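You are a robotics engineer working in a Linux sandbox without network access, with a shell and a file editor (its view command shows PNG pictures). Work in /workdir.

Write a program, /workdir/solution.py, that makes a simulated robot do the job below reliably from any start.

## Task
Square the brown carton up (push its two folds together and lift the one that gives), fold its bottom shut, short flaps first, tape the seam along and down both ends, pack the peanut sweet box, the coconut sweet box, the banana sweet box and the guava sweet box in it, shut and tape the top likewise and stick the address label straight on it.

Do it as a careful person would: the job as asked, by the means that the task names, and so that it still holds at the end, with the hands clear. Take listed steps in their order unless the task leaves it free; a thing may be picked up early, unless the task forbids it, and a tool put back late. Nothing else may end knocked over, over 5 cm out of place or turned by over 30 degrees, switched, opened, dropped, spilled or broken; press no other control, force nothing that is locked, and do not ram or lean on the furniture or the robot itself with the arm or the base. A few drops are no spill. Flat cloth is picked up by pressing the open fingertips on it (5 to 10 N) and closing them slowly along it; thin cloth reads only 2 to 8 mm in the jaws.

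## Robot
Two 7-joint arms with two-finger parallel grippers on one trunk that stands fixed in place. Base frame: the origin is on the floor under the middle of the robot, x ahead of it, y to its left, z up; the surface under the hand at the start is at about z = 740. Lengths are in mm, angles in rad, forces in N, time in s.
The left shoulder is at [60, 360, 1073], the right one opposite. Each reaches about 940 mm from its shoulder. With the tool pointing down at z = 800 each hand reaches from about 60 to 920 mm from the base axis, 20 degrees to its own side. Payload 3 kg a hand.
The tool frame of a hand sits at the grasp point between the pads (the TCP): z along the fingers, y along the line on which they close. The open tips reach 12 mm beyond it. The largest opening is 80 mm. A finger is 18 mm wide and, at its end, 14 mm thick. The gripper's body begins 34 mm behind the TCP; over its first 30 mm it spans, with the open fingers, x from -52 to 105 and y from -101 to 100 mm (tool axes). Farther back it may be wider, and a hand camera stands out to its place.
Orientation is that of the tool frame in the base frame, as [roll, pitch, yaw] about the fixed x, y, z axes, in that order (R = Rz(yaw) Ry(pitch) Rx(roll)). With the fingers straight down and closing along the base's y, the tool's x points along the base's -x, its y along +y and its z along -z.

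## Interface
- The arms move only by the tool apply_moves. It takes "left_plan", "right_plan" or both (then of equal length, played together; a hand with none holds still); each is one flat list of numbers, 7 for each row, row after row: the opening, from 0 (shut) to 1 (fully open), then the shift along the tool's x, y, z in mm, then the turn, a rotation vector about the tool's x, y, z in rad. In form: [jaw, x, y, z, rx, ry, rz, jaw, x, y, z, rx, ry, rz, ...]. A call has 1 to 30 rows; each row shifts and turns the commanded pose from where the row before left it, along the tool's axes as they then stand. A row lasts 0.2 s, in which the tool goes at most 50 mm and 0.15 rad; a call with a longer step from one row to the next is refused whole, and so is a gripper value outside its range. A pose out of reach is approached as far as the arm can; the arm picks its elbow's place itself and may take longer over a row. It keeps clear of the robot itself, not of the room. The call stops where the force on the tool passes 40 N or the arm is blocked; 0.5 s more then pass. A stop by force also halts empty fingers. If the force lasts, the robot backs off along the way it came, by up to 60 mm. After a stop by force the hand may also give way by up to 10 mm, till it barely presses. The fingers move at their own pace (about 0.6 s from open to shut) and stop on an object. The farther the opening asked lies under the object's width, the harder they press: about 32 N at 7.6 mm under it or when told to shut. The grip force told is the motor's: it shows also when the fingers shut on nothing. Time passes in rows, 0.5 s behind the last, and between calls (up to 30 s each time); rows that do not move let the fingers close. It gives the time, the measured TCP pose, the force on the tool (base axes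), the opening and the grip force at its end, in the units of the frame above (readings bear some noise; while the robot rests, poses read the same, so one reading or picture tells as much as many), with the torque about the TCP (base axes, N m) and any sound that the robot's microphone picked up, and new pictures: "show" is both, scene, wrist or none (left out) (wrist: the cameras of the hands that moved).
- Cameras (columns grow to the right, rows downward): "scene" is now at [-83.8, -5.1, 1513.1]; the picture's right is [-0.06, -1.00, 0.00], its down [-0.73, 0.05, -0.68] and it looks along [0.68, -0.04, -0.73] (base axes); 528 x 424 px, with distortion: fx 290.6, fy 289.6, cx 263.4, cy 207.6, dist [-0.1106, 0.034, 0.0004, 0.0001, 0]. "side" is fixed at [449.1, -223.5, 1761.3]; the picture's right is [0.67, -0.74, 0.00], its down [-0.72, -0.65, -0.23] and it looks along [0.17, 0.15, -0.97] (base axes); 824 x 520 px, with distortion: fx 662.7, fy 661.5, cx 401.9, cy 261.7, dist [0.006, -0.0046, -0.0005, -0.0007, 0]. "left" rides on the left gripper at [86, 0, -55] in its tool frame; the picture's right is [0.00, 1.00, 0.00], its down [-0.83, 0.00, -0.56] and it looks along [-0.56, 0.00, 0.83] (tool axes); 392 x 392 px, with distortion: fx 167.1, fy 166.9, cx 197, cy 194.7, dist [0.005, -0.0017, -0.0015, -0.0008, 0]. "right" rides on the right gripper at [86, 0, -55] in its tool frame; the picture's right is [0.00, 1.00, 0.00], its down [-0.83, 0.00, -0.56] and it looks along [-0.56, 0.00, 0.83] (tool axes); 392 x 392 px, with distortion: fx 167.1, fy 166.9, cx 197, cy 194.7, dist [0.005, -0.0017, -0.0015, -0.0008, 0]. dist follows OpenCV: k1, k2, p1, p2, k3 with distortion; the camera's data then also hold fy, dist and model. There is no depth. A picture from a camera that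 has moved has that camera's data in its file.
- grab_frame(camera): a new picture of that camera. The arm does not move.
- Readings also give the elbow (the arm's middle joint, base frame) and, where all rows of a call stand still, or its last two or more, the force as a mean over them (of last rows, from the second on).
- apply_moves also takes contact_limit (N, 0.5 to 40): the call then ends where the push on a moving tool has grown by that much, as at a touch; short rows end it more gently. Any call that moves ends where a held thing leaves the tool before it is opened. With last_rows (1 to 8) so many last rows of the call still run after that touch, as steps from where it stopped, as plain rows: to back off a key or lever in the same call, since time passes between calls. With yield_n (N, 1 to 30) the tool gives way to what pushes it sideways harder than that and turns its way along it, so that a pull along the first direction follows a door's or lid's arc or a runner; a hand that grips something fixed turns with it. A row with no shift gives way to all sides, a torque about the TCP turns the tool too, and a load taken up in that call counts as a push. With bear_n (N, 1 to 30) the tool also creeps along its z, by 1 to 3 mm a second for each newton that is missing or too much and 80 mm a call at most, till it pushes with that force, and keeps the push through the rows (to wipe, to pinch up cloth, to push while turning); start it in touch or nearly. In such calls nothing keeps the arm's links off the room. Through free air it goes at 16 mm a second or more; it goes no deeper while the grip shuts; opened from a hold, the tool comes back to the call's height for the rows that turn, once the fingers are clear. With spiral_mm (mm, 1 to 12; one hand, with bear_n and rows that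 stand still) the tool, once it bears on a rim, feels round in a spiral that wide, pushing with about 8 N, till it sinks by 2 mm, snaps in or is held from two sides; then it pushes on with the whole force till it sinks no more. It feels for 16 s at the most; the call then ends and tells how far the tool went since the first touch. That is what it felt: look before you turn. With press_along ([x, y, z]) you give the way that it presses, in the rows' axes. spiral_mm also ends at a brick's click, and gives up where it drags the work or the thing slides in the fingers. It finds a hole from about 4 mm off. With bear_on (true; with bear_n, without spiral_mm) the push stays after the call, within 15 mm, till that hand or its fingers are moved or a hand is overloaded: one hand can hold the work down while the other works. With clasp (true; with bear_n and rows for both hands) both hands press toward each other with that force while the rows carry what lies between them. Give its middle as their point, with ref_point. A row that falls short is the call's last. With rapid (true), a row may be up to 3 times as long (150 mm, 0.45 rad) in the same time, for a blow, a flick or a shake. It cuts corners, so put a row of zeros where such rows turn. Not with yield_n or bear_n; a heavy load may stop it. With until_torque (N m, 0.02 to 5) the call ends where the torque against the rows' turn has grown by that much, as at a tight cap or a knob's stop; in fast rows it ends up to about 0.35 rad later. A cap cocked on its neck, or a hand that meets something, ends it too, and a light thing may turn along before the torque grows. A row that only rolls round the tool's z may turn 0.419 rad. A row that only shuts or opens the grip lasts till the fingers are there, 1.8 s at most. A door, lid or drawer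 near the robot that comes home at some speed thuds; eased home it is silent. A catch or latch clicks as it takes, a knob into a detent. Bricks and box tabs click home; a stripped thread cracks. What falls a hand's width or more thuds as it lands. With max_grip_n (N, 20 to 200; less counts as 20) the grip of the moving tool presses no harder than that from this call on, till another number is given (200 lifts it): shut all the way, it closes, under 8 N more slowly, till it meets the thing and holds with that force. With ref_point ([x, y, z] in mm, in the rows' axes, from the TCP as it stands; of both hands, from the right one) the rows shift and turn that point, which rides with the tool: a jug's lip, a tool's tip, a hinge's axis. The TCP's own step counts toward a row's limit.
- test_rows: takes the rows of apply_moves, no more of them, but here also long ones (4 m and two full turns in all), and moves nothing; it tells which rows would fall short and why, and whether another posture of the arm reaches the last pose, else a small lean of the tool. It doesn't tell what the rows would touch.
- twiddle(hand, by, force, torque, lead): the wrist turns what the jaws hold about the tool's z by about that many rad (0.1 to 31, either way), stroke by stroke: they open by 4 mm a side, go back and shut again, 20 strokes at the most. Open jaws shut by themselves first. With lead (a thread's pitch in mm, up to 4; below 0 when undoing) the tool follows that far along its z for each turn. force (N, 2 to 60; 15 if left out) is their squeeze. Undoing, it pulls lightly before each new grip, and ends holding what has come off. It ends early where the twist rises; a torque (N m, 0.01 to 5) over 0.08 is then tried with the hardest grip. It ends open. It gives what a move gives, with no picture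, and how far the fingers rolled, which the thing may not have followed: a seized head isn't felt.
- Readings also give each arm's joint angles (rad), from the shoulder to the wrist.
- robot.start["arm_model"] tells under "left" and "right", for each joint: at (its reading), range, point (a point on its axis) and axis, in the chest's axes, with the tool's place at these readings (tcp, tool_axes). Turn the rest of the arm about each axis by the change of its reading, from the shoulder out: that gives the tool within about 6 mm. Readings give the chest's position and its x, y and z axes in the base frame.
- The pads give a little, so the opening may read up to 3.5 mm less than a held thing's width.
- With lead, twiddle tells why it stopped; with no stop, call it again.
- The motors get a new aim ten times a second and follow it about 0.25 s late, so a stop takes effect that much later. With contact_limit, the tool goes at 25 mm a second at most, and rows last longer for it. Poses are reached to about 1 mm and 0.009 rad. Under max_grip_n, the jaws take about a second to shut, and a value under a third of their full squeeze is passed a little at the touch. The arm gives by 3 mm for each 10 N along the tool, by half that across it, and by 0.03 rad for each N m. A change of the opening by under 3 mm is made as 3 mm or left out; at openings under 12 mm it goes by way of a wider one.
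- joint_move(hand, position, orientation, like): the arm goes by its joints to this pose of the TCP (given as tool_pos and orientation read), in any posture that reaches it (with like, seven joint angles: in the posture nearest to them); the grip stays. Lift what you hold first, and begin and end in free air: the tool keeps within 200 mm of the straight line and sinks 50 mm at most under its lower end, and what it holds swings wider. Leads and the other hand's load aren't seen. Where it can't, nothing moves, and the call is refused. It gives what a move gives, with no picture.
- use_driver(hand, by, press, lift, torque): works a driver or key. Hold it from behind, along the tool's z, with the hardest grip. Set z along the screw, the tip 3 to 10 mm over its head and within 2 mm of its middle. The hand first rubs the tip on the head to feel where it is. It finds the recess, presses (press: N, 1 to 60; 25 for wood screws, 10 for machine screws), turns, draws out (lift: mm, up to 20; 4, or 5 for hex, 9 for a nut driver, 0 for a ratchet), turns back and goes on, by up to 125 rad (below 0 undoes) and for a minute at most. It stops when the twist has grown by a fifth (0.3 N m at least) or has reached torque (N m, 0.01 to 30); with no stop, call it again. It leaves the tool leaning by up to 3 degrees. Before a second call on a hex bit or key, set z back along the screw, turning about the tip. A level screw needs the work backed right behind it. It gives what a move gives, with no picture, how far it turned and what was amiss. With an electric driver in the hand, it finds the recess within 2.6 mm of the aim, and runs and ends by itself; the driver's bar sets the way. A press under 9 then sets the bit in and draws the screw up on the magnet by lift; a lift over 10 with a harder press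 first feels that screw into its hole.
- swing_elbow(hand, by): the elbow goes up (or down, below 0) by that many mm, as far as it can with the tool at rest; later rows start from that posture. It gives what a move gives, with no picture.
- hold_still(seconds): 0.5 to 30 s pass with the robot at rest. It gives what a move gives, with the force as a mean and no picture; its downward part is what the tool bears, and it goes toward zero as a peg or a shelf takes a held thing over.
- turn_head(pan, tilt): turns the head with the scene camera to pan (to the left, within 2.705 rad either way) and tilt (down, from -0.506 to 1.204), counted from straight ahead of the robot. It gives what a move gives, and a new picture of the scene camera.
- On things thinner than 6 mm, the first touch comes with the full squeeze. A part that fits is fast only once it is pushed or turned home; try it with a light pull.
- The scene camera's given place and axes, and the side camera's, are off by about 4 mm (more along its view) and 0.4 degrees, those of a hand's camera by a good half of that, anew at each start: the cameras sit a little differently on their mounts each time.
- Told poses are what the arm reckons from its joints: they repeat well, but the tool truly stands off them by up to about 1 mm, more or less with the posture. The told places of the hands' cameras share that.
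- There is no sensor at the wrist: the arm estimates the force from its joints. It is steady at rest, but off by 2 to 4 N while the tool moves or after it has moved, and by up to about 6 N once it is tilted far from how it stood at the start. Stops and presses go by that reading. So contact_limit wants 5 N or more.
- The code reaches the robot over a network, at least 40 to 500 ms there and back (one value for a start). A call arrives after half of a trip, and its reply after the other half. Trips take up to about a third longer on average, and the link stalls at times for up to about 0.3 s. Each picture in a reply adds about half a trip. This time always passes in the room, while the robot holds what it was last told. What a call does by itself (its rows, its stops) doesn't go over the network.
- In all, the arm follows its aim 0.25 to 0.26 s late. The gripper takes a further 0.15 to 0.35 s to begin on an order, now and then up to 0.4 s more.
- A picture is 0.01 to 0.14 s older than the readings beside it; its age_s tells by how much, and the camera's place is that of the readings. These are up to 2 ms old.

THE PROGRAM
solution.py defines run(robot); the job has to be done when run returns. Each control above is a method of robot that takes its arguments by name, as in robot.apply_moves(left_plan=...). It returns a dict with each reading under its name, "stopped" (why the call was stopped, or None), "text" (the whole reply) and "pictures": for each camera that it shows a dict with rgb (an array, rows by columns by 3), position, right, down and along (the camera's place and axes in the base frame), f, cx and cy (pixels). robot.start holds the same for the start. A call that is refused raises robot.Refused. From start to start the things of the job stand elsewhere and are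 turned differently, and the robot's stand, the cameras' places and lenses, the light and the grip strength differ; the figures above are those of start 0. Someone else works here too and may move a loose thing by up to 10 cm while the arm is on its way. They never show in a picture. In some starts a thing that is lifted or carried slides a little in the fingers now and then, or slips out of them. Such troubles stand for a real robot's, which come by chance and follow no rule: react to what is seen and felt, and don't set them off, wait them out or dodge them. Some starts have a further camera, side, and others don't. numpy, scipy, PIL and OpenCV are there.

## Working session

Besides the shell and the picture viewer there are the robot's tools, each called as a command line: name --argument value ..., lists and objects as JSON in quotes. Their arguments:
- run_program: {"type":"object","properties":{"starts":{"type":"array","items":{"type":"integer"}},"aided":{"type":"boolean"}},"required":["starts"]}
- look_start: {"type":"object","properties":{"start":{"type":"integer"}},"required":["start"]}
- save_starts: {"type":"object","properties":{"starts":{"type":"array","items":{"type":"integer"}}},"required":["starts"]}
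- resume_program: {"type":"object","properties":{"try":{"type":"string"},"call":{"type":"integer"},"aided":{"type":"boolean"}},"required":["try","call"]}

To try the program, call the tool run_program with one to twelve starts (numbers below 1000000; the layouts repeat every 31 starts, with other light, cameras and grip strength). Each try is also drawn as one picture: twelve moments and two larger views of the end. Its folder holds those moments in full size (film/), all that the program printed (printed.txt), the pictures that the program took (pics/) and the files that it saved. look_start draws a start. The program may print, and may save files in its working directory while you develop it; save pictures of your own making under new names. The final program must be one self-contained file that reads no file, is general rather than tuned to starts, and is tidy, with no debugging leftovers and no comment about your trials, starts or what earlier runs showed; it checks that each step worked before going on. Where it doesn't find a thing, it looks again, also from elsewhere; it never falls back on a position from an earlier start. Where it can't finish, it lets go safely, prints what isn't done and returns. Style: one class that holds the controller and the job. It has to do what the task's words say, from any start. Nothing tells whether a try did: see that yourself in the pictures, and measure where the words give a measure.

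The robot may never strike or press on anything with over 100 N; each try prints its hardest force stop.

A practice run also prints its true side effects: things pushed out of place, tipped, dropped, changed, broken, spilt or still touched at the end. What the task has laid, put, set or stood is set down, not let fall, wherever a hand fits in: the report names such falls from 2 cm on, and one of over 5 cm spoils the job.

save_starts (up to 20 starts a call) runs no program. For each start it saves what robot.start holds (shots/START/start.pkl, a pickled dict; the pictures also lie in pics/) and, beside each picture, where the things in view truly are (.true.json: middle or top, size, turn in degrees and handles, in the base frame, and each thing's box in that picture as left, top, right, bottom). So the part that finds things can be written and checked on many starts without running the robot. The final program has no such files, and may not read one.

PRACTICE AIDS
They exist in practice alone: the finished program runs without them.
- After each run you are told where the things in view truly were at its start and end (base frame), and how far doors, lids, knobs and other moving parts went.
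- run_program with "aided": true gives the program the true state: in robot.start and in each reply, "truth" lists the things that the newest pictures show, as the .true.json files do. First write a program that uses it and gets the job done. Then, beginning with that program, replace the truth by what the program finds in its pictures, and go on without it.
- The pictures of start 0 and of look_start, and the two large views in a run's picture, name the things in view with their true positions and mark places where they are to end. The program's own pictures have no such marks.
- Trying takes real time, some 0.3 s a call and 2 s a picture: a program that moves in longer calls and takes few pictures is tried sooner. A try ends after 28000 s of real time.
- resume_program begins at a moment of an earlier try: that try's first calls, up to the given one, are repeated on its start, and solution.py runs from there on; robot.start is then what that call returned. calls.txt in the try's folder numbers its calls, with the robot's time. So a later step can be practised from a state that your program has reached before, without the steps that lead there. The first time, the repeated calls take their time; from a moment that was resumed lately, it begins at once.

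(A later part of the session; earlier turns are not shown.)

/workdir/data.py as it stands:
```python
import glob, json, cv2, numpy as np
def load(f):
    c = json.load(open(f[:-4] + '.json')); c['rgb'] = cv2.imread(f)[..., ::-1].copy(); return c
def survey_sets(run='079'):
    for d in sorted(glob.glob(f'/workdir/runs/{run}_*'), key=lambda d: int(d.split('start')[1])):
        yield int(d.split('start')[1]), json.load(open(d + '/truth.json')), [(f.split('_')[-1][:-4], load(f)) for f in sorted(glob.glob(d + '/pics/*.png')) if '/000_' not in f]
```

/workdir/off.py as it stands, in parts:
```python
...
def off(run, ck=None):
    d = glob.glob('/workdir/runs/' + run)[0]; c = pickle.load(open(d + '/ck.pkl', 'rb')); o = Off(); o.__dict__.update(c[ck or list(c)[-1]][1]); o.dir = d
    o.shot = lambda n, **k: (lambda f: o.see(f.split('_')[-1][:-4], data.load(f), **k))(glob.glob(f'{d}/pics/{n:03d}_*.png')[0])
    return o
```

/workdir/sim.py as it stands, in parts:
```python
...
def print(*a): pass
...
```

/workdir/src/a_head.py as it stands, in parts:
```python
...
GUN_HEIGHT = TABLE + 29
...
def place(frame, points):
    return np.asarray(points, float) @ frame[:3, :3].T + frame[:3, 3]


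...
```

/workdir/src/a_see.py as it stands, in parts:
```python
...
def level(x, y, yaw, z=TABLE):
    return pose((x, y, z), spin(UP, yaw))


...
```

```bash
cd /workdir && cat src/f_late.py src/g_pack.py src/h_label.py src/y_run.py src/z_tail.py; cat dev.py aid.py exp/full.py exp/g3.py mk
```

```text
    # ---------------------------------------------------------------- turning over, packing

    def palm(self, hand, quarter, angle, away, clear):
        """The pose in which a hand clasps the carton by its long wall, at angle into its first or second quarter turn.

        The fingertips only hold on card while they are nearly square to it.
        """
        start, lean, along, up = ((180, -10, -77, 40), (270, 15, -67, 56))[quarter]
        across = np.cross(UP, self.along)
        inward = -SIDE[hand] * across
        outline = vec(*[(x, 0, z) for x in (-108.5, 108.5) for z in (-LID, LONG_HINGE + FLAP)])
        orientation = spin(across, start + angle) @ aim(cos(lean) * inward - sin(lean) * UP, UP)
        middle = vec(*self.centre[:2], TABLE + clear - (outline @ spin(Y, start + angle).T)[:, 2].min())
        point = middle + spin(across, angle) @ (along * self.along + up * UP) - inward * (HALF_WIDTH + BOARD + away)
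        return pose(point - orientation @ vec(9 * np.sign(lean), 0, 12), orientation)

    def turn_over(self):
        """Tips the carton away from the robot in two quarter turns."""
        def both(*stages, **options):
            self.move(**{hand: [self.palm(hand, quarter, *stage) for stage in stages] for hand in HANDS}, **options)

        self.find_carton()
        for quarter, press in ((0, -5), (1, -8)):
            self.move(**{hand: (self.palm(hand, quarter, 0, 30, 70), 0.44) for hand in HANDS})
            both((0, 14, 20), (0, 10, 0))
            both((0, press, 0), step=3)
            self.note('clasped')
            both(*[(angle, press, 10) for angle in range(0, 91, 10)], step=15, turn=5)
            self.note('tipped')
            room = min(self.clearance(hand, self.palm(hand, quarter, 90, away, 0), 0.44)[0] for hand in HANDS for away in (press, 12))
            rest = np.clip(8 - room, 0, 10)
            both((90, press, rest), (90, 4, rest), step=3)
            both((90, 12, rest), (90, 14, 25), (90, 30, 70))
        self.park(*HANDS)
        self.centre[2], self.flaps = TABLE + LID, [0, 0, 0, 0]

    def spread_flaps(self):
        """Bends both long flaps outward so that the hands can dip between them."""
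        self.find_carton()
        across = np.cross(UP, self.along)

        def push(hand, angle):
            outward = SIDE[hand] * across
            point, normal = on_flap(self.centre + HALF_WIDTH * outward + LONG_HINGE * UP, outward, angle, 56)
            orientation = aim(-cos(25) * UP - sin(25) * outward, outward)
            return pose(point - orientation @ vec(9, 0, 12), orientation)

        self.move(**{h: [(shift(push(h, -20), 70 * UP), 0.6), push(h, -20)] for h in HANDS})
        self.move(**{h: [push(h, angle) for angle in range(-10, 81, 10)] for h in HANDS}, step=6)
        self.note('spread')
        self.wait(3)
        self.move(**{h: [push(h, 60), push(h, 40), shift(push(h, 30), 120 * UP)] for h in HANDS}, step=20)
        self.flaps[:2] = -42, -42


    # ---------------------------------------------------------------- the sweet boxes

    def box_room(self, name, frame):
        """How far a box at this place stays from the other things and from the table's edges."""
        outline = place(frame, lattice(-vec(*SWEETS[name]) / 2, vec(*SWEETS[name]) / 2))
        edges = [frame[0, 3] - self.edge - 10, self.left_edge - frame[1, 3] - 15]
        return min(edges + [box_distance(outline, *thing) for other, thing in self.things.items() if other != name])

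    def grasp(self, name, box, pitches, things=None):
        """The best way to take a box by its long sides with the hand at one of these pitches."""
        length, width, height = SWEETS[name]
        found = []
        for yaw, pitch, play in product(wrap(heading(box[:3, 0]) + vec(0, 180) + 45) - 45, pitches, (22, 14)):
            offset, jaw = length / 2 - 10 if pitch < 0 else -7, (width + play) / 80
            frame = pose(box[:3, 3] + spin(UP, yaw) @ vec(offset, 0, height / 2 + 1), tool(yaw, pitch))
            room = min(self.clearance('left', shift(frame, rise * UP), jaw, [name], things)[0] for rise in (0, 20, 45, 70, 100))
            room = min(room, slack('left', frame) + 3, 190 + yaw, 95 - yaw)
            merit = min(room, 12) + play / 10 - abs(yaw + 60) / 100 - abs(pitch) / 10
            found.append((merit, SimpleNamespace(room=room, frame=frame, jaw=jaw, pitch=pitch)))
        return max(found, key=first)[1]

    def later_room(self, name, box):
        """The clearance with which a box at this place can be taken once the open carton stands at its spot."""
        gone = ('flat', *list(SWEETS)[:list(SWEETS).index(name)])
        things = {other: thing for other, thing in self.things.items() if other not in gone}
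        return self.grasp(name, box, [PACKING_PITCH[name]], {**parts_of('carton', level(*self.spot, 0)), **things}).room

    def free_sweet(self, name):
        """Presses the fingertips on a box that is hemmed in or far off and slides it to where it can be taken."""
        def ease(frame):
            return min(self.clearance('left', frame, 0.2, [name])[0] - 4, slack('left', frame))

        box = self.places[name]
        top, outward = box[:3, 3] + (SWEETS[name][2] / 2 - 3) * UP, heading(box[:3, 3] - shoulder('left'))
        touch = max((touching(tool(outward + turn, pitch), top - back * spin(UP, outward) @ X, UP, 16)
                     for back in (0, 14) for pitch in (0, 10) for turn in (0, -30, 30, -60, 60, -90, 90)), key=lambda frame: min(ease(frame), 10))
        for margin, distance, direction in product((10, 6), range(20, 200, 15), range(0, 360, 12)):
            by = distance * spin(UP, direction) @ X
            least_room, least_ease = min(self.box_room(name, box) - 1, margin - 4), min(ease(touch) - 1, margin - 6)
            if (all(self.box_room(name, shift(box, part * by)) > least_room and ease(shift(touch, part * by)) > least_ease
                    for part in np.linspace(1, 0, distance // 15, endpoint=False))
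                    and self.grasp(name, shift(box, by), ASIDE_PITCHES).room > margin):
                print('slide', by, ease(touch))
                self.move(left=self.way_to('left', shift(touch, 25 * UP), 0.2))
                self.move(left=touch, step=3, spare=[name])
                print('press', self.force('left'))
                self.move(left=shift(touch, by), step=8, spare=[name])
                self.nudge('left', 100 * UP, spare=[name])
                return self.note_place(name, shift(box, by))
        raise Trouble(f'there is no room to take the {name} sweet box')

    def take_sweet(self, name, pitches, make_room):
        """Picks a box up with the left hand and gives the hand's pitch."""
        for _ in range(6):
            grasp = self.grasp(name, self.find(name), pitches)
            if grasp.room < 5:
                make_room(name)
                continue
            self.move(left=self.way_to('left', shift(grasp.frame, 70 * UP), grasp.jaw), spare=[name])
            if not self.still_there(name, 'left'):
                continue
            self.move(left=grasp.frame, step=8, spare=[name])
            gap = self.grip('left', 0, max_grip_n=20, spare=[name])
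            print('gap', gap)
            if abs(gap + 1 - SWEETS[name][1]) > 4:
                raise Slipped(f'the {name} sweet box is not between the fingers')
            self.forget(name)
            self.nudge('left', 110 * UP)
            return grasp.pitch
        raise Trouble(f'the {name} sweet box cannot be picked up')

    def free_place(self, name, pitch):
        """The nearest place that the carton does not need and from which a box can easily be taken again."""
        now = self.places[name]
        places = [level(x, y, yaw, now[2, 3]) for x in np.arange(self.edge + 60, 850, 25)
                  for y in np.arange(-150, self.left_edge - 65, 25) for yaw in (0, -45, -90, -135)]
        places = [frame for frame in places if box_distance(self.needed, frame, SWEETS[name]) > 25]
        places.sort(key=lambda frame: np.linalg.norm(frame[:3, 3] - now[:3, 3]))
        for gap in (36, 24, 14):
            for frame in places:
                if self.box_room(name, frame) > gap and min(self.grasp(name, frame, [pitch]).room, self.later_room(name, frame)) > gap / 2:
                    return frame
        raise Trouble(f'there is no free place for the {name} sweet box')

    def set_aside(self, name):
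        pitch = self.take_sweet(name, ASIDE_PITCHES, self.free_sweet)
        goal = self.free_place(name, pitch)
        down = self.grasp(name, goal, [pitch])
        self.move(left=self.way_to('left', shift(down.frame, 60 * UP), height=980 if 'carton' in self.things else 880))
        self.move(left=down.frame, step=8)
        self.grip('left', down.jaw)
        self.nudge('left', 80 * UP)
        self.note_place(name, goal)

    def clear_boxes(self, names):
        """Sets the boxes aside that are in the carton's way or would be hard to take later, the one that is easiest to take first."""
        self.park('right')
        while names:
            name = max(names, key=lambda name: self.grasp(name, self.places[name], ASIDE_PITCHES).room)
            names.remove(name)
            self.persist(self.set_aside, name)
        self.park('left')

    def put_sweet(self, name, end, base):
        """Lowers the held box into the far (end 1) or near (end -1) half of the carton, onto the height base."""
        width, height = SWEETS[name][1:]
        tilted = PACKING_PITCH[name] < 0
        orientation = tool(heading(end * self.along), 6 if tilted else 0)

        def at(out, z):
            return pose(vec(*(self.centre + end * out * self.along)[:2], z), orientation)

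        out, low = (55, TABLE + 61) if tilted else (45, base + height - 4)
        self.move(left=self.way_to('left', at(40, 990)))
        self.move(left=[at(40, 930), at(40, 862), at(out, 838)], step=12, spare=PARTS['carton'])
        self.move(left=at(out, low), step=5, spare=PARTS['carton'])
        self.note('down'); print(self.measured('left')[:3, 3]); self.sweets()
        self.grip('left', (width + 12) / 80, spare=PARTS['carton'])
        self.move(left=[at(out, 838), at(40, 862)], step=15, spare=PARTS['carton'])
        self.move(left=at(40, 1020), spare=PARTS['carton'])
        self.sweets()

    def pack_sweet(self, name, end, base):
        self.take_sweet(name, [PACKING_PITCH[name]], self.set_aside)
        self.find_carton('right')
        self.note_place('carton', level(*self.centre[:2], heading(self.along)))
        self.put_sweet(name, end, base)

    def pack(self):
        """Stacks the boxes in two piles. The lower ones are held tilted, so that they reach down to the floor."""
        self.note_place('carton', level(*self.centre[:2], heading(self.along)))
        self.needed = footprint(self.places['carton'], 260, 300)
        levels = {1: TABLE + 2 * BOARD, -1: TABLE + 2 * BOARD}
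        self.park('right')
        for name, end in zip(SWEETS, (1, -1, 1, -1)):
            self.persist(self.pack_sweet, name, end, levels[end])
            self.loose.remove(name)
            levels[end] += SWEETS[name][2]
        self.park('left')
        self.forget('carton')

    # ---------------------------------------------------------------- the label

    def take_label(self):
        """Pinches the end of the label that stands over the feeder's edge and draws it off."""
        label = self.find('label')
        ahead = label[:3, 0]
        orientation = aim(cos(35) * ahead - sin(35) * UP, np.cross(UP, ahead))
        pinch = pose(place(label, (13 - LABEL[0] / 2, 0, 2)) - 12 * orientation[:, 2], orientation)
        del self.things['label']
        self.move(left=self.way_to('left', shift(pinch, 10 * UP - 30 * ahead), 0.3, 950))
        self.move(left=[shift(pinch, -25 * ahead), pinch], step=5, spare=['feeder'])
        self.grip('left', 0, max_grip_n=200)
        self.move(left=shift(pinch, -90 * orientation[:, 2]), step=5, spare=['feeder'])
        self.nudge('left', 130 * UP)

    def stick_label(self):
        """Lays the label beside the seam, free end first, and presses it on."""
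        self.find_carton('right')
        across = np.cross(UP, self.along)
        orientation = aim(cos(38) * self.along - sin(38) * UP, across)

        def at(angle, back=0):
            tips = self.centre + 38 * across + (40 - back - 87 * cos(angle)) * self.along + (LID + 87 * sin(angle)) * UP
            return pose(tips - 12 * orientation[:, 2], orientation)

        self.move(left=[shift(at(45), 80 * UP), shift(at(45), 15 * UP)])
        self.move(left=[at(angle) for angle in (45, 35, 25, 15, 11)], step=4)
        self.grip('left', 0.12)
        self.move(left=shift(at(11, 30), 8 * UP), step=3)
        self.nudge('left', 100 * UP)
        self.find_carton('right')
        dabs = [touching(tool(heading(self.along), 5), self.centre + 38 * np.cross(UP, self.along) + along * self.along + LID * UP, UP, 24)
                for along in (30, 10, -10, -30, -50)]
        self.move(left=[(shift(dabs[0], 70 * UP), 0.3), shift(dabs[0], 12 * UP)])
        for dab in dabs:
            self.move(left=[shift(dab, 8 * UP), shift(dab, -5 * UP), None, None], step=4)
            print('dab', self.force('left'))
            self.move(left=shift(dab, 8 * UP))
        self.park('left')

    # ---------------------------------------------------------------- the job

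    def steps(self):
        return ['survey', 'choose_spots', 'square_up', 'stand_up', 'spread_flaps', 'fold_short_flaps', 'fold_long_flaps', 'tape', 'turn_over',
                'spread_flaps', 'pack', 'fold_short_flaps', 'fold_long_flaps', 'tape', 'take_label', 'stick_label']


def run(robot):
    CartonPacker(robot).run()

import pickle, os, base64
np.set_printoptions(suppress=True, precision=2, linewidth=220)
CK = None
import builtins
def print(*a, **k):
    with open('out.txt', 'a') as f: builtins.print(*a, **k, file=f)
    if a and str(a[0]).startswith(('TROUBLE', 'DONE', 'Not done')): builtins.print(*a)
class Count:
    def __init__(s, r, n): s._r, s.n, s.start, s.Refused = r, n, r.start, r.Refused
    def __getattr__(s, k):
        f = getattr(s._r, k)
        def g(**kw):
            s.n += 1
            return f(**kw)
        return g
class Dev(CartonPacker):
    truth = {}
    def carton_views(s, hands):
        s.truth = {}
        return super().carton_views(hands)
    def take(s, o):
        t = o.get('truth')
        if t:
            s.truth = dict(s.truth)
            for k in (t['things'] if isinstance(t, dict) else t): s.truth[k['name']] = k
        with open('log.txt', 'a') as f:
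            f.write(f"{s.robot.n} t={o.get('t')} " + ' | '.join(f"{h[0]} {o.get(h + '_tool_pos')} F{o.get(h + '_contact_force')} g{o.get(h + '_finger_gap')} q{o.get(h + '_joint angles')}" for h in HANDS) + f" {o.get('heard') or ''} {o.get('stopped') or ''}\n")
        return super().take(o)
    def true_carton(s, cams=('side', 'scene')):
        if cams: s.truth = {}
        for c in cams:
            s.picture(c)
            if sum(n.startswith('brown carton') for n in s.truth) >= 7: break
        t = {n[13:]: v for n, v in s.truth.items() if n.startswith('brown carton')}
        w = [v['now'] if 'back' not in n else 180 - v['now'] for n, v in t.items() if n.endswith('wall')]
        th = np.mean(w) if w else 90; e = vec(cos(th), 0, sin(th)); n = vec(-sin(th), 0, cos(th))
        mid = {'front': vec(0, 0, -1.75), 'back': 150 * e + vec(0, 0, 1.75), 'left': vec(-105, 0, 0) + 75 * e + 1.75 * n, 'right': vec(105, 0, 0) + 75 * e - 1.75 * n}
        A = []; B = []
        for k, v in t.items():
            p = k.split()
            if k == '': A.append(mid['front']); B.append(v['centre'])
            elif p[-1] == 'wall': A.append(mid[p[0]]); B.append(v['centre'])
            elif p[-1] == 'flap': A.append(mid[p[0]] + vec(0, (51 if p[0] in ('front', 'back') else 47) * (1 if p[1] == 'top' else -1), 0)); B.append(v['pivot'])
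        if len(A) < 3: return None, th, ''
        A = np.array(A) - 75 * e; B = np.array(B, float)
        R = Rotation.align_vectors(B - B.mean(0), A - A.mean(0))[0].as_matrix(); c = B.mean(0) - R @ A.mean(0)
        sh = lambda n: ''.join(w[0] if w not in ('back', 'bottom') else {'back': 'k', 'bottom': 'B'}[w] for w in n.split()[:2])
        return pose(c, np.c_[R[:, 0], -R[:, 2], R[:, 1]]), th, ' '.join(f"{sh(n)}={v['now']:.0f}" for n, v in sorted(t.items()) if n.endswith('flap'))
    def note(s, tag=''):
        if 'truth' not in s.robot.start: return None, 0
        K, th, fl = s.true_carton()
        where = f"c={np.round(K[:3, 3])} x={K[:3, 0]} z={K[:3, 2]}" if K is not None else '?'
        print(f" #{s.robot.n} t={s.reading['t']:.0f} {tag}: {where} th={th:.1f} {fl} Fl{s.force('left')} Fr{s.force('right')} {' '.join(s.heard[s.told:])}")
        s.told = len(s.heard)
        return K, th
    told = 0
    def checkpoint(s, name):
        d = {k: v for k, v in s.__dict__.items() if k not in ('robot', 'reading', 'ck', 'truth')}
        s.ck[name] = (s.robot.n, d)
        s.ck[name] = pickle.loads(pickle.dumps(s.ck[name]))
        pickle.dump(s.ck, open('ck.pkl', 'wb'))
    def play(s, steps):
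        s.ck = {}
        for st in steps:
            name = st if isinstance(st, str) else st[0]
            s.checkpoint(name)
            print('STEP', name, 'call', s.robot.n, 't', round(s.reading['t']))
            try:
                getattr(s, st)() if isinstance(st, str) else st[1](s)
            except Trouble as e:
                print('TROUBLE', name, s.robot.n, e); s.note('trouble'); s.checkpoint('trouble')
                for h in HANDS: print(h, s.measured(h)[:3, 3], s.reading[h + '_joint angles'])
                return
        s.checkpoint('end'); print('DONE')
def boot(robot):
    n, d = pickle.loads(base64.b64decode(CK)) if CK else (0, {})
    s = Dev(Count(robot, n)); s.__dict__.update(d); return s
def sweets(s):
    if 'truth' not in s.robot.start and not s.truth: return
    s.truth = {}; s.picture('left')
    print('   ', [(n[:3], np.round(np.array(t['centre']) - s.centre * [1, 1, 0]).tolist(), t['yaw'], t.get('tilt')) for n, t in s.truth.items() if 'sweet' in n and np.linalg.norm(np.array(t['centre']) - s.centre) < 150])
Dev.sweets = sweets
def _gun_note(s, tag):
    if 'truth' not in s.robot.start and not s.truth: return
    s.truth = {}; s.picture('right'); t = s.truth.get('red tape gun')
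    if not t: return print(tag, 'gun unseen')
    G = np.linalg.inv(s.measured('right') @ np.linalg.inv(s.in_gun)); c, h = place(G, t['centre']), place(G, t['handles'][0])
    print('  gun', tag, 'centre', np.round(c, 1), 'handle', np.round(h, 1), 'droop %.1f' % np.degrees(np.arctan2(h[2] - c[2], c[0] - h[0])), s.force('right'))
Dev.gun_note = _gun_note
def _recognise(s, name, views, *a):
    ok = CartonPacker.recognise(s, name, views, *a)
    t = s.truth.get({'gun': 'red tape gun', 'label': 'address label'}.get(name, name + ' sweet box'))
    f = s.places.get(name, np.eye(4))
    print('  see', name, ok, '%.2f' % s.match, f[:2, 3], '%.1f' % heading(f[:3, 0]), 'err %s %.1f' % (f[:2, 3] - t['centre'][:2], wrap(heading(f[:3, 0]) - t['yaw'], 90)) if t else '')
    return ok
Dev.recognise = _recognise
def _fit_carton(s, *a):
    try:
        r = CartonPacker.fit_carton(s, *a)
    finally:
        K, th, fl = s.true_carton(()) if s.truth else (None, 0, '')
        print(f'  #{s.robot.n} carton {s.match:.2f}', s.centre, end=' ')
    print('yaw %.1f' % r[0], np.round(r[1]), f'| err {s.centre - K[:3, 3]} {wrap(r[0] - heading(K[:3, 0]), 180):.1f} th={th:.0f} {fl}' if K is not None else '')
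    return r
Dev.fit_carton = _fit_carton

def run(robot):
    s = boot(robot); steps = s.steps(); names = [n + '2' * (n in steps[:i]) for i, n in enumerate(steps)]
    todo = [(a, lambda s, b=b: getattr(s, b)()) for a, b in zip(names, steps)]
    s.play(todo[names.index(FROM) if FROM else 0:names.index(UNTIL) + 1 if UNTIL else None])

def _run_tape(self):
    across, end = np.cross(UP, self.along), HALF_LENGTH + BOARD
    def at(along, up, tilt):
        roller = self.centre + along * self.along + (LID + up) * UP
        down, travel = -sin(tilt) * self.along - cos(tilt) * UP, sin(tilt) * UP - cos(tilt) * self.along
        return gun_frame(roller, down, travel) @ self.in_gun
    def go(*stages, step=5):
        self.move(right=[at(*stage) for stage in stages], step=step)
        print(self.robot.n, stages[-1], np.round(place(self.measured('right') @ np.linalg.inv(self.in_gun), ROLLER) - self.centre - LID * UP, 1), self.force('right'), self.reading['right_wrist_torque'], self.gap('right'), self.reading['right_grip_force'], self.force('left'), self.heard[self.told:]); self.told = len(self.heard)
    go((end + 35, 50, 0), (end + 25, -48, 0), step=30)
    go((end + 14, -48, 0), (end + 3, -44, 0), step=3)
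    self.gun_note('far')
    go((end + 3, 3, 0))
    go((end + 2, 10, 0), (end - 2, 12, 0), step=3)
    go((end - 12, 9.5, 0), (end - 22, 7.5, 0), (45, 7.5, 0))
    side = touching(tool(heading(-across), 30), self.centre + 58 * across + LID * UP, UP, 80)
    lifted = shift(self.target['left'], 40 * UP)
    self.move(left=[lifted, shift(lifted, 120 * across), (shift(side, 40 * across + 40 * UP), 1.0), shift(side, 8 * UP)])
    self.move(left=shift(side, -9 * UP), step=3)
    go((-30, 7, -15), (-end, 6, -45))
    self.gun_note('corner')
    go((-end - 10, 5, -48), (-end - 11, -1, -50), step=3)
    self.gun_note('past')
    go((-end - 7, -9, -50), (-end - 4, -16, -50), step=3)
    self.gun_note('wall')
    for over in (4, 2.5, 1, -0.5, -2, -4, -6):
        go((-end - over, -16, -50), step=3)
        go((-end - over, -44, -50))
        self.gun_note('wall'); self.note('')
    go((-end - 25, -48, -50))
    self.gun_note('free')
    raise Trouble('end')
Dev.run_tape = _run_tape
def run(robot):
    s = boot(robot); s.play(['tape'])
#!/usr/bin/env python3
"""mk exp.py [runprefix checkpoint]  -> solution.py (dev build);  mk final -> tidy build"""
import sys, glob, pickle, base64, py_compile
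src = ''.join(open(f).read() for f in sorted(glob.glob('src/*.py')))
if sys.argv[1] != 'final':
    src += open('dev.py').read() + open('aid.py').read() + open(sys.argv[1]).read()
    import os; src += '\nFROM, UNTIL = %r, %r\n' % (os.environ.get('FROM') or (sys.argv[3] if len(sys.argv) > 3 else None), os.environ.get('UNTIL'))
    if len(sys.argv) > 2:
        d = glob.glob('runs/%s*' % sys.argv[2])[0]; ck = pickle.load(open(d + '/ck.pkl', 'rb'))
        n, st = ck[sys.argv[3]]
        if len(sys.argv) > 4: n = int(sys.argv[4])
        print('try', d[5:], 'call', n, [l for l in open(d + '/calls.txt') if l.split() and l.split()[0] == str(n)])
        src += '\nCK = %r\n' % base64.b64encode(pickle.dumps((n, st)))
open('solution.py', 'w').write(src); py_compile.compile('solution.py', doraise=True)
```

```bash
cd /workdir && cat /tmp/t6.py; cat pic.py; cat runs/089_start6/out.txt | cut -c1-260
```

```text
exec(open('/workdir/off.py').read())
import pic
ims=[]
for run,xyz in (('087_start22',(614,-566,10)),('087_start1',(714,-666,10))):
    o=off(run); fs=[f for f in sorted(glob.glob(o.dir+'/pics/*_right.png'))]
    G=level(*xyz,GUN_HEIGHT); best=None
    for f in fs:
        j=json.load(open(f.replace('png','json'))); p=np.array(j['position']); d=place(G,(60,-20,0))-p
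        if np.linalg.norm(d)<260 and d@j['along']>0.6*np.linalg.norm(d) and best is None: best=f
    print(best); v=o.see('right',data.load(best)); im=cv2.undistort(v.pic['rgb'],vec((v.pic['f'],0,v.pic['cx']),(0,v.pic['fy'],v.pic['cy']),(0,0,1)),vec(*v.pic['dist']))
    ims.append(cv2.resize(im[20:260,70:310,::-1],None,fx=2,fy=2,interpolation=cv2.INTER_CUBIC))
f=pic.at('089_start6',370); j=json.load(open(f.replace('png','json'))); print(f)
f='/workdir/runs/087_start22/pics/000_side.png'; p=data.load(f); G=level(614,-566,10,GUN_HEIGHT)
xs,ys=np.meshgrid(np.arange(-80,170,.5),np.arange(90,-90,-.5)); P=place(G,np.stack([xs,ys,0*xs],-1))-p['position']; z=P@np.array(p['along'])
im=cv2.remap(p['rgb'],np.float32(p['cx']-.5+p['f']*(P@np.array(p['right']))/z),np.float32(p['cy']-.5+p['f']*(P@np.array(p['down']))/z),cv2.INTER_CUBIC)
ims.append(cv2.copyMakeBorder(im[...,::-1],60,60,0,0,0))
cv2.imwrite('v/m.png',np.hstack(ims[:1]+ims[2:]))
"""pic.py run call [call..]: picture files taken by these calls"""
import sys,glob,json,re
def at(run, call):
    d=glob.glob('/workdir/runs/'+run)[0]
    t=float([l.split()[1] for l in open(d+'/calls.txt') if l.split() and l.split()[0]==str(call)][0])
    lines=[l.split() for l in open(d+'/calls.txt') if l.split() and l.split()[0].isdigit()]
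    k=sum(1 for l in lines if int(l[0])<=call and l[3] in('grab_frame','turn_head'))
    fs=[f for f in sorted(glob.glob(d+'/pics/*.png')) if not f.split('/')[-1].startswith('000')]
    return fs[k-1]
if __name__=='__main__': print(*[at(sys.argv[1],int(c)) for c in sys.argv[2:]])
STEP tape call 256 t 434
  #260 carton 0.89 [ 633.   -115.03  867.  ] yaw -0.2 [52. 55. 92. 87.] | err [0.24 1.98 0.74] 0.8 th=90 kB=51 kt=1 fB=50 ft=1 lB=87 lt=0 rB=87
  #274 carton 0.75 [ 631.94 -110.42  867.  ] yaw 0.4 [92. 95. 88. 86.] | err [-0.66  6.87  0.82] 1.2 th=90 kB=90 kt=1 fB=90 lB=90 rB=90 rt=-0
  see gun True 0.94 [ 785.01 -542.08] -14.1 
  see gun False 0.33 [ 785.01 -542.08] -14.1 err [ 2.01 -0.08] -0.1
  feel 3.0 2.2960522287057756 1.7999999999999998
  feel 0.0 -0.43230946634457723 1.7000000000000002
  feel -3.0 -2.076671091471212 6.8
  gun up centre [ 0.3 -0.1 -0.5] handle [-93.7 -17.3  -0.9] droop -0.2 [-5.8  3.6 -8.8]
301 (133.5, -48, 0) [132.7  -0.7 -49.9] [-5.6  2.2 -7.5] [0.01, 0.1, 0.03] 21.9 24.5 [0.5 0.1 9.3] []
303 (111.5, -44, 0) [116.8  -0.9 -45.6] [ 0.8  2.6 -9. ] [0.28, -0.73, -0.03] 22.5 24.7 [-1.  -0.5  9.4] ['rip']
  gun far centre [-0.4  0.9  0.3] handle [-92.8 -19.   -1.2] droop -0.9 [ 0.8  2.6 -9. ]
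306 (111.5, 3, 0) [114.7  -1.1   1.2] [-1.4  2.4 -8.5] [0.38, -0.57, -0.31] 22.5 24.6 [ 0.  -2.1  8.9] ['rip']
308 (106.5, 12, 0) [107.7   0.   10.4] [-1.7  2.  -7.3] [0.54, -0.24, -0.21] 22.2 25.3 [ 0.6 -2.   9. ] ['rip']
310 (45, 7.5, 0) [44.1  2.7 11.6] [-2.3  1.3  5.2] [0.48, 0.06, -0.02] 21.9 25.0 [ 1.5 -1.7  8.5] ['rip', 'rip']
318 (-108.5, 6, -45) [-109.8   -1.7    4.4] [-5.4  3.1 -4.2] [0.39, -0.28, 0.01] 23.1 24.9 [-2.5  0.9 14. ] ['rip', 'rip', 'rip', 'rip', 'rip', 'rip', 'rip', 'rip']
  gun corner centre [-1.2  1.9 -0.3] handle [-93.7 -20.9  -0.7] droop -0.3 [-5.4  3.1 -4.2]
321 (-119.5, -1, -50) [-121.    -1.2   -3.4] [-3.9  2.  -7.6] [0.16, 0.19, 0.21] 22.2 24.6 [-3.3  0.6 15.4] []
  gun past centre [ 0.8 -1.9  0.2] handle [-93.3 -16.5  -1.3] droop -0.9 [-3.9  2.  -7.6]
324 (-112.5, -16, -50) [-116.1   -2.1  -19.2] [-9.2  3.  -6.1] [0.07, 0.66, -0.06] 22.2 24.9 [-2.9  0.4 14.9] []
  gun wall centre [ 1.3 -1.3 -0.5] handle [-93.2 -16.1  -0.8] droop -0.2 [-9.2  3.  -6.1]
327 (-112.5, -16, -50) [-116.    -2.1  -19.1] [-9.   3.  -6.5] [0.08, 0.7, -0.05] 22.2 25.2 [-2.4  0.3 14.6] []
329 (-112.5, -44, -50) [-115.5   -1.5  -47.3] [-8.3  3.1 -6.6] [0.18, 0.6, 0.17] 22.2 25.1 [-2.1  0.4 14.7] []
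  gun wall centre [ 0.9 -1.4  0. ] handle [-93.7 -16.   -1.4] droop -0.8 [-8.3  3.1 -6.6]
 #331 t=549 : c=[ 633. -118.  866.] x=[-1.    0.01  0.  ] z=[-0.  0. -1.] th=89.8 kB=90 fB=90 ft=1 lB=90 rB=90 Fl[-2.1  0.4 14.7] Fr[-8.3  3.1 -6.6] 
333 (-111.0, -16, -50) [-115.5   -1.9  -20.1] [ -8.6   2.2 -10.5] [0.63, 0.6, -0.19] 22.2 24.8 [-2.2  0.  14.4] []
335 (-111.0, -44, -50) [-115.1   -1.4  -47.5] [-8.8  2.8 -6.2] [0.22, 0.5, 0.0] 22.5 24.5 [-1.9  0.2 14.3] []
  gun wall centre [ 0.4 -1.7  0.1] handle [-93.4 -15.8  -1.4] droop -0.9 [-8.8  2.8 -6.2]
 #337 t=556 : c=[ 633. -118.  866.] x=[-1.    0.01  0.  ] z=[-0.  0. -1.] th=89.8 kB=90 fB=90 ft=1 lB=90 rB=90 Fl[-1.9  0.2 14.3] Fr[-8.8  2.8 -6.2] 
339 (-109.5, -16, -50) [-115.    -1.1  -20. ] [ -8.4   2.3 -10.8] [0.47, 0.58, -0.25] 22.5 25.0 [-1.6  0.2 14.4] []
341 (-109.5, -44, -50) [-114.5   -1.2  -48. ] [-8.5  2.7 -7.4] [0.28, 0.45, 0.2] 22.5 24.6 [-1.4  0.5 14.8] []
  gun wall centre [ 0.9 -1.9  0.2] handle [-92.9 -16.   -1.3] droop -0.9 [-8.5  2.7 -7.4]
 #343 t=562 : c=[ 633. -118.  866.] x=[-1.    0.01  0.  ] z=[-0.  0. -1.] th=89.8 kB=90 fB=90 ft=1 lB=90 rB=90 Fl[-1.4  0.5 14.8] Fr[-8.5  2.7 -7.4] 
345 (-108.0, -16, -50) [-114.    -0.8  -20.6] [ -9.6   2.1 -11.2] [0.58, 0.77, -0.41] 22.5 24.4 [-1.2  0.4 14.4] []
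347 (-108.0, -44, -50) [-113.4   -0.8  -48.6] [-9.   3.  -6.8] [0.11, 0.67, 0.03] 22.5 25.3 [-1.1  0.2 14.3] ['rip']
  gun wall centre [ 0.5 -1.8 -0.3] handle [-92.5 -15.4  -0.8] droop -0.3 [-9.   3.  -6.8]
 #349 t=569 : c=[ 633. -118.  866.] x=[-1.    0.01  0.  ] z=[-0.  0. -1.] th=89.8 kB=90 fB=90 ft=1 lB=90 rB=90 Fl[-1.1  0.2 14.3] Fr[-9.   3.  -6.8] 
351 (-106.5, -16, -50) [-112.9   -0.8  -21.4] [ -8.6   1.7 -10.8] [0.45, 0.65, -0.36] 22.5 25.1 [-0.6  0.  13.8] []
353 (-106.5, -44, -50) [-112.7   -0.7  -48.6] [-8.4  3.1 -6.7] [0.0, 0.74, 0.13] 22.5 25.4 [-1.   0.3 14.5] []
  gun wall centre [ 1.4 -2.3 -0.2] handle [-92.3 -15.2  -1.7] droop -0.9 [-8.4  3.1 -6.7]
 #355 t=576 : c=[ 633. -117.  866.] x=[-1.    0.01  0.  ] z=[-0.  0. -1.] th=89.9 kB=90 fB=90 ft=1 lB=90 rB=90 Fl[-1.   0.3 14.5] Fr[-8.4  3.1 -6.7] 
357 (-104.5, -16, -50) [-110.3   -0.6  -21.1] [ -8.1   1.5 -11.2] [0.46, 0.7, -0.27] 22.8 24.8 [-1.   0.2 14.2] []
359 (-104.5, -44, -50) [-109.9   -0.4  -48.8] [-9.3  2.6 -6.6] [-0.04, 0.63, 0.11] 22.8 25.2 [-1.   0.2 14.5] []
  gun wall centre [ 1.3 -3.4  0.1] handle [-93.  -14.2  -1.4] droop -0.9 [-9.3  2.6 -6.6]
 #361 t=583 : c=[ 634. -117.  866.] x=[-1.    0.01  0.  ] z=[-0.  0. -1.] th=89.9 kB=90 fB=90 ft=1 lB=90 rB=90 Fl[-1.   0.2 14.5] Fr[-9.3  2.6 -6.6] 
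363 (-102.5, -16, -50) [-108.2   -0.   -21.3] [-8.8  1.8 -9.9] [0.18, 0.65, -0.24] 23.1 24.6 [-0.8  0.4 14.3] []
365 (-102.5, -44, -50) [-107.9    0.2  -49.2] [-8.4  2.6 -6.5] [0.13, 0.66, 0.21] 23.1 25.2 [-0.8  0.2 14.2] ['rip']
  gun wall centre [ 1.7 -2.6 -0.4] handle [-92.5 -13.3  -0.9] droop -0.3 [-8.4  2.6 -6.5]
 #367 t=590 : c=[ 634. -117.  866.] x=[-1.    0.01  0.  ] z=[-0. -0. -1.] th=89.9 kB=90 fB=90 ft=1 lB=90 rB=90 Fl[-0.8  0.2 14.2] Fr[-8.4  2.6 -6.5] 
369 (-133.5, -48, -50) [-136.1   -1.2  -51.8] [-4.4  2.8 -8. ] [0.44, 0.24, 0.01] 23.1 24.8 [-0.6  0.4 14.3] []
  gun free centre [ 1.9 -3.1  0.3] handle [-92.6 -14.1  -1.2] droop -0.9 [-4.4  2.8 -8. ]
TROUBLE tape 370 end
 #371 t=594 trouble: c=[ 634. -117.  866.] x=[-1.    0.01  0.  ] z=[-0.  0. -1.] th=89.9 kB=90 fB=90 ft=1 lB=90 rB=90 Fl[-0.6  0.4 14.3] Fr[-4.4  2.8 -8. ] 
left [632.1 -56.8 933.7] [-0.061, 0.667, 0.716, 1.799, 0.077, 0.545, -1.143]
right [ 380.4 -119.  1008.9] [-0.11, 0.023, 0.185, 2.712, 1.55, 1.693, -0.464]
```

```bash
cd /workdir && sed -i '/089_start6/d' /tmp/t6.py && python3 /tmp/t6.py
```

```text
/workdir/runs/087_start22/pics/273_right.png
/workdir/runs/087_start1/pics/280_right.png
```

View /workdir/v/m.png

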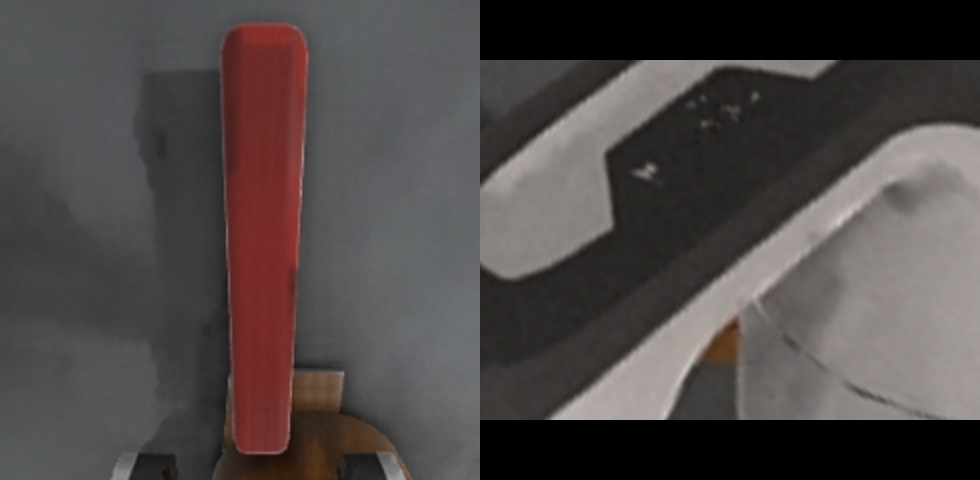

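```bash
cd /workdir && cat > /tmp/t7.py <<'E'
exec(open('/workdir/off.py').read())
ims=[]
for run,xyz in (('087_start22',(614,-566,10)),):
    o=off(run); fs=[f for f in sorted(glob.glob(o.dir+'/pics/*_right.png'))]
    G=level(*xyz,GUN_HEIGHT); best=None
    for f in fs:
        j=json.load(open(f.replace('png','json'))); p=np.array(j['position']); d=place(G,(0,0,0))-p
        if 280<np.linalg.norm(d)<380 and d@j['along']>0.85*np.linalg.norm(d) and best is None: best=f
    print(best); p=data.load(best); print(place(np.linalg.inv(G),p['position']))
    for zz in (0,):
        xs,ys=np.meshgrid(np.arange(-80,180,.33),np.arange(90,-90,-.33)); P=place(G,np.stack([xs,ys,0*xs+zz],-1))-p['position']; z=P@np.array(p['along'])
        im=cv2.remap(p['rgb'],np.float32(p['cx']-.5+p['f']*(P@np.array(p['right']))/z),np.float32(p['cy']-.5+p['f']*(P@np.array(p['down']))/z),cv2.INTER_CUBIC)[...,::-1].copy()
        def px(x,y): return (int((x+80)/.33),int((90-y)/.33))
        cv2.circle(im,px(141.4,-49.6),int(12.3/.33),(0,255,0),1); cv2.circle(im,px(-40,-17.5),4,(0,255,0),1); cv2.circle(im,px(37,12),int(52/.33),(0,255,0),1);cv2.circle(im,px(129.6,-23.6),4,(0,255,0),1)
        ims.append(im)
cv2.imwrite('v/m.png',np.hstack(ims))
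E
python3 /tmp/t7.py; grep -i -A12 '"red tape gun"' shots/22/pics/*side.true.json | tr -d ' \n' | cut -c1-900
```

```text
/workdir/runs/087_start22/pics/012_right.png
[-59.572  32.437 332.8  ]
{"time_s":0.0,"things":[{"name":"browncarton","centre":[556.0,-105.0,742.0],"size":[210.0,101.0,4.0],"yaw":-90.0,"tilt":0,"foot_top_z":[740.0,743.0]},{"name":"peanutsweetbox","centre":[448.0,73.0,759.0],"size":[85.0,52.0,38.0],"yaw":-55.0,"tilt":0,"foot_top_z":[740.0,778.0],"box":[332,381,388,444]},{"name":"browncartoninside","top":[512.0,-105.0,818.0],"size":[198.0,138.0],"yaw":-90.0},{"name":"coconutsweetbox","centre":[478.0,246.0,757.0],"size":[80.0,55.0,34.0],"yaw":-126.0,"tilt":0,"foot_top_z":[740.0,774.0],"box":[225,407,286,455]},{"name":"bananasweetbox","centre":[556.0,143.0,755.0],"size":[88.0,48.0,30.0],"yaw":-169.0,"tilt":0,"foot_top_z":[740.0,770.0],"box":[278,338,328,397]},{"name":"guavasweetbox","centre":[770.0,1.0,758.0],"size":[75.0,50.0,36.0],"yaw":15.0,"tilt":0,"foot_top_z":[740.0,776.0],"box":[321,215,366,264]},{"name":"addresslabel","centre":[713.0,110.0,815.0],"size":
```

View /workdir/v/m.png

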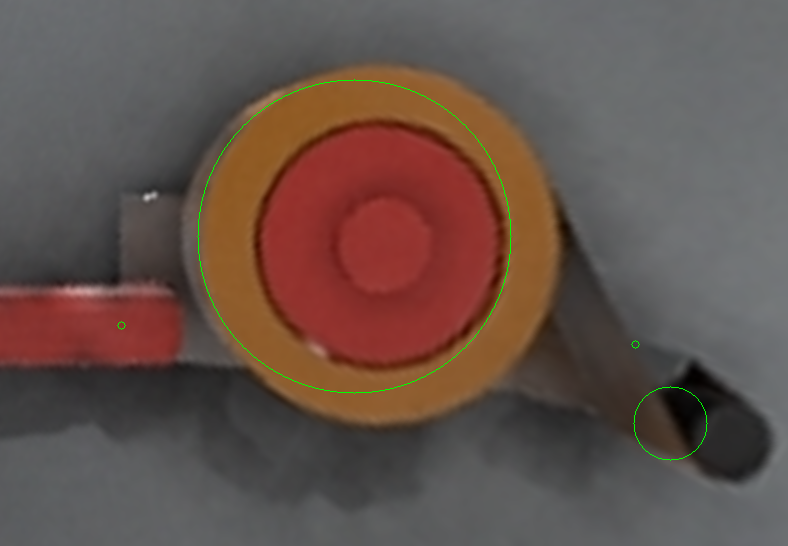

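```bash
cd /workdir && cat simall.sh m4.py; cat sim.py | head -80; ls runs/087_start22/film; cat runs/087_start22/out.txt | grep STEP
```

```text
#!/bin/bash
(python3 m4.py $1 $(seq 0 2 30) > /tmp/a.txt 2>&1 &  python3 m4.py $1 $(seq 1 2 29) > /tmp/b.txt 2>&1; wait); grep -hv "^ *IK" /tmp/a.txt /tmp/b.txt | sort -n | sed -E "s/'[a-z_]+> [lr]:[^']*',? ?//g; s/'//g" | cut -c1-200
import os; os.chdir('/workdir'); import sys; sys.path.insert(0,'.')
exec(open('sim.py').read())
for n in map(int,sys.argv[2:]) if len(sys.argv)>2 else range(31):
    s=Sim(LAY[n]); out=[]; t=time.time(); moved=[]
    sa=s.set_aside; s.set_aside=lambda a:(moved.append(a[:2]),sa(a))
    fs=s.free_sweet; s.free_sweet=lambda a:(moved.append('~'+a[:2]),fs(a))
    for st in s.steps()[:int(sys.argv[1])]:
        r=s.tried(st)
        if st=='stand_up':
            s.centre, s.along, s.flaps = vec(*s.spot, TABLE + LONG_HINGE + FLAP), X, [0, 0, 0, 0]; s.robot=type(s.robot)(); s.take(s.robot.start); s.target={h:s.measured(h) for h in HANDS}; continue
        if st=='choose_spots': info=f"{s.flat_spot[:2,3]} {vec(*s.spot)} room {s.room(s.reserved):.0f}"
        if r: out.append(st[:10]+'> '+r)
        if r.startswith(st+':'): break
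    say(n,info,moved,out,'%.0fs'%(time.time()-t))
"""kinematic dry runs of src/*.py with truth for perception: exec(open('sim.py').read())"""
import glob, pickle, sys, time, builtins
exec(''.join(open(f).read() for f in sorted(glob.glob('/workdir/src/*.py'))))
np.set_printoptions(suppress=True, precision=1, linewidth=200)
from mock import Mock
import kin
LAY = pickle.load(open('/workdir/layouts.pkl', 'rb'))
say = builtins.print
def print(*a): pass
class Sim(CartonPacker):
    told = 0; match = 1
    def __init__(s, lay=None, verbose=False):
        super().__init__(Mock(verbose=verbose)); s.true = {}; s.lay = lay
        if lay:
            s.true = {n: level(*lay[n], TABLE + SWEETS[n][2] / 2) for n in SWEETS}
            s.true.update(flat=level(*lay['flat']), gun=level(*lay['gun'], GUN_HEIGHT), label=level(*lay['label'], TABLE + 75))
    def note(s, *a): pass
    gun_note = sweets = feel_roller = calibrate = note
    def view(s, cam): return SimpleNamespace(matrix=np.zeros((3, 4)), seen=np.zeros((9, 9), np.uint8))
    def find_surroundings(s, view):
        s.edge, s.left_edge = s.lay['edge'], max(s.lay['left'], max(s.lay[n][1] for n in SWEETS) + 50)
        board = pose((s.lay['poster'] - 96 - 25, -280, TABLE), spin(Y, 24))
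        s.things['poster'] = (shift(board, board[:3, :3] @ (40, 0, 150)), (80, 680, 310))
    def recognise(s, name, views, *a): s.note_place(name, s.true[name]); return True
    def fit_carton(s, hands, shape, yaw, angles): s.carton_views(hands); return yaw, list(angles)
    def drag(s, way, *a): super().drag(way, *a); s.true['flat'] = way[-1]
    def note_place(s, name, frame):
        super().note_place(name, frame)
        if name in SWEETS: s.true[name] = frame
    def take_sweet(s, name, *a):
        s.width = SWEETS[name][1] - 1; return super().take_sweet(name, *a)
    width = 0
    def gap(s, hand): return s.width if s.jaw[hand] == 0 and hand == 'left' else super().gap(hand)
    def tried(s, *steps):
        n = len(s.robot.bad)
        try:
            for st in steps: getattr(s, st)()
        except Trouble as e:
            import traceback; return f'{st}: {e} ' + '<'.join(f'{f.name}:{f.lineno}' for f in traceback.extract_tb(e.__traceback__)[-2:-1])
        bad = s.robot.bad[n:]
        return ' '.join(sorted({f'{h[0]}:{f}:{w:.2f}' for h, f, w in bad if w == max(b[2] for b in bad if b[:2] == (h, f)) and w > .02}))
00_0s.png
01_14s.png
02_47s.png
03_95s.png
04_137s.png
05_208s.png
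06_301s.png
07_417s.png
08_549s.png
09_683s.png
10_800s.png
11_888s.png
STEP survey call 0 t 0
STEP choose_spots call 32 t 30
STEP square_up call 32 t 30
STEP stand_up call 129 t 178
STEP spread_flaps call 156 t 213
STEP fold_short_flaps call 168 t 230
STEP fold_long_flaps call 186 t 262
STEP tape call 214 t 304
STEP turn_over call 301 t 424
STEP spread_flaps2 call 336 t 467
STEP pack call 348 t 484
STEP fold_short_flaps2 call 472 t 631
STEP fold_long_flaps2 call 490 t 664
STEP tape2 call 518 t 709
STEP take_label call 605 t 828
STEP stick_label call 618 t 844
```

```bash
cd /workdir && python3 m4.py 2 $(seq 0 30) 2>&1 | grep -v "^ *IK" | cut -c1-200 | head -70
```

```text
0 [ 566. -280.] [ 571. -195.] room 48 [] [] 1s
1 [ 635. -240.] [ 615. -135.] room 22 [] [] 1s
2 [ 604. -240.] [ 609. -150.] room 22 [] [] 1s
3 [ 587. -320.] [ 587. -180.] room 45 [] [] 1s
4 [ 587. -160.] [ 567. -195.] room 23 [] [] 1s
5 [ 531. -360.] [ 531. -240.] room 12 [] [] 1s
6 [ 718. -180.] [673. -60.] room 34 [] [] 1s
7 [ 581. -280.] [ 565. -195.] room 23 [] [] 1s
8 [ 610. -300.] [ 615. -135.] room 55 [] [] 1s
9 [ 689. -180.] [654. -90.] room 25 [] [] 1s
10 [ 583. -120.] [ 565. -195.] room 26 [] [] 1s
11 [ 612. -180.] [ 567. -195.] room 26 [] [] 1s
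12 [ 612. -240.] [ 567. -195.] room 23 [] [] 1s
13 [ 602. -300.] [ 557. -210.] room 34 [] [] 1s
14 [ 635. -280.] [ 615. -150.] room 39 [] [] 1s
15 [ 581. -340.] [ 531. -225.] room 56 [] [] 1s
16 [ 587. -320.] [ 567. -195.] room 26 [] [] 1s
17 [ 658. -260.] [ 613. -150.] room 39 [] [] 1s
18 [ 606. -300.] [ 596. -165.] room 50 [] [] 1s
19 [ 635. -280.] [ 600. -165.] room 23 [] [] 1s
20 [ 612. -300.] [ 567. -195.] room 24 [] [] 1s
21 [ 566. -280.] [ 535. -225.] room 20 [] [] 1s
22 [ 581. -200.] [ 565. -195.] room 18 [] [] 1s
23 [ 656. -260.] [ 611. -150.] room 31 [] [] 1s
24 [ 440. -120.] [ 505. -180.] room 21 [] [] 1s
25 [ 585. -240.] [ 565. -195.] room 36 [] [] 1s
26 [ 440. -260.] [ 505. -255.] room 16 [] [] 1s
27 [ 637. -280.] [ 602. -150.] room 76 [] [] 1s
28 [ 633. -120.] [ 613. -150.] room 22 [] [] 1s
29 [ 635. -200.] [ 635. -120.] room 56 [] [] 1s
30 [ 508. -280.] [ 550. -210.] room 21 [] [] 1s
```

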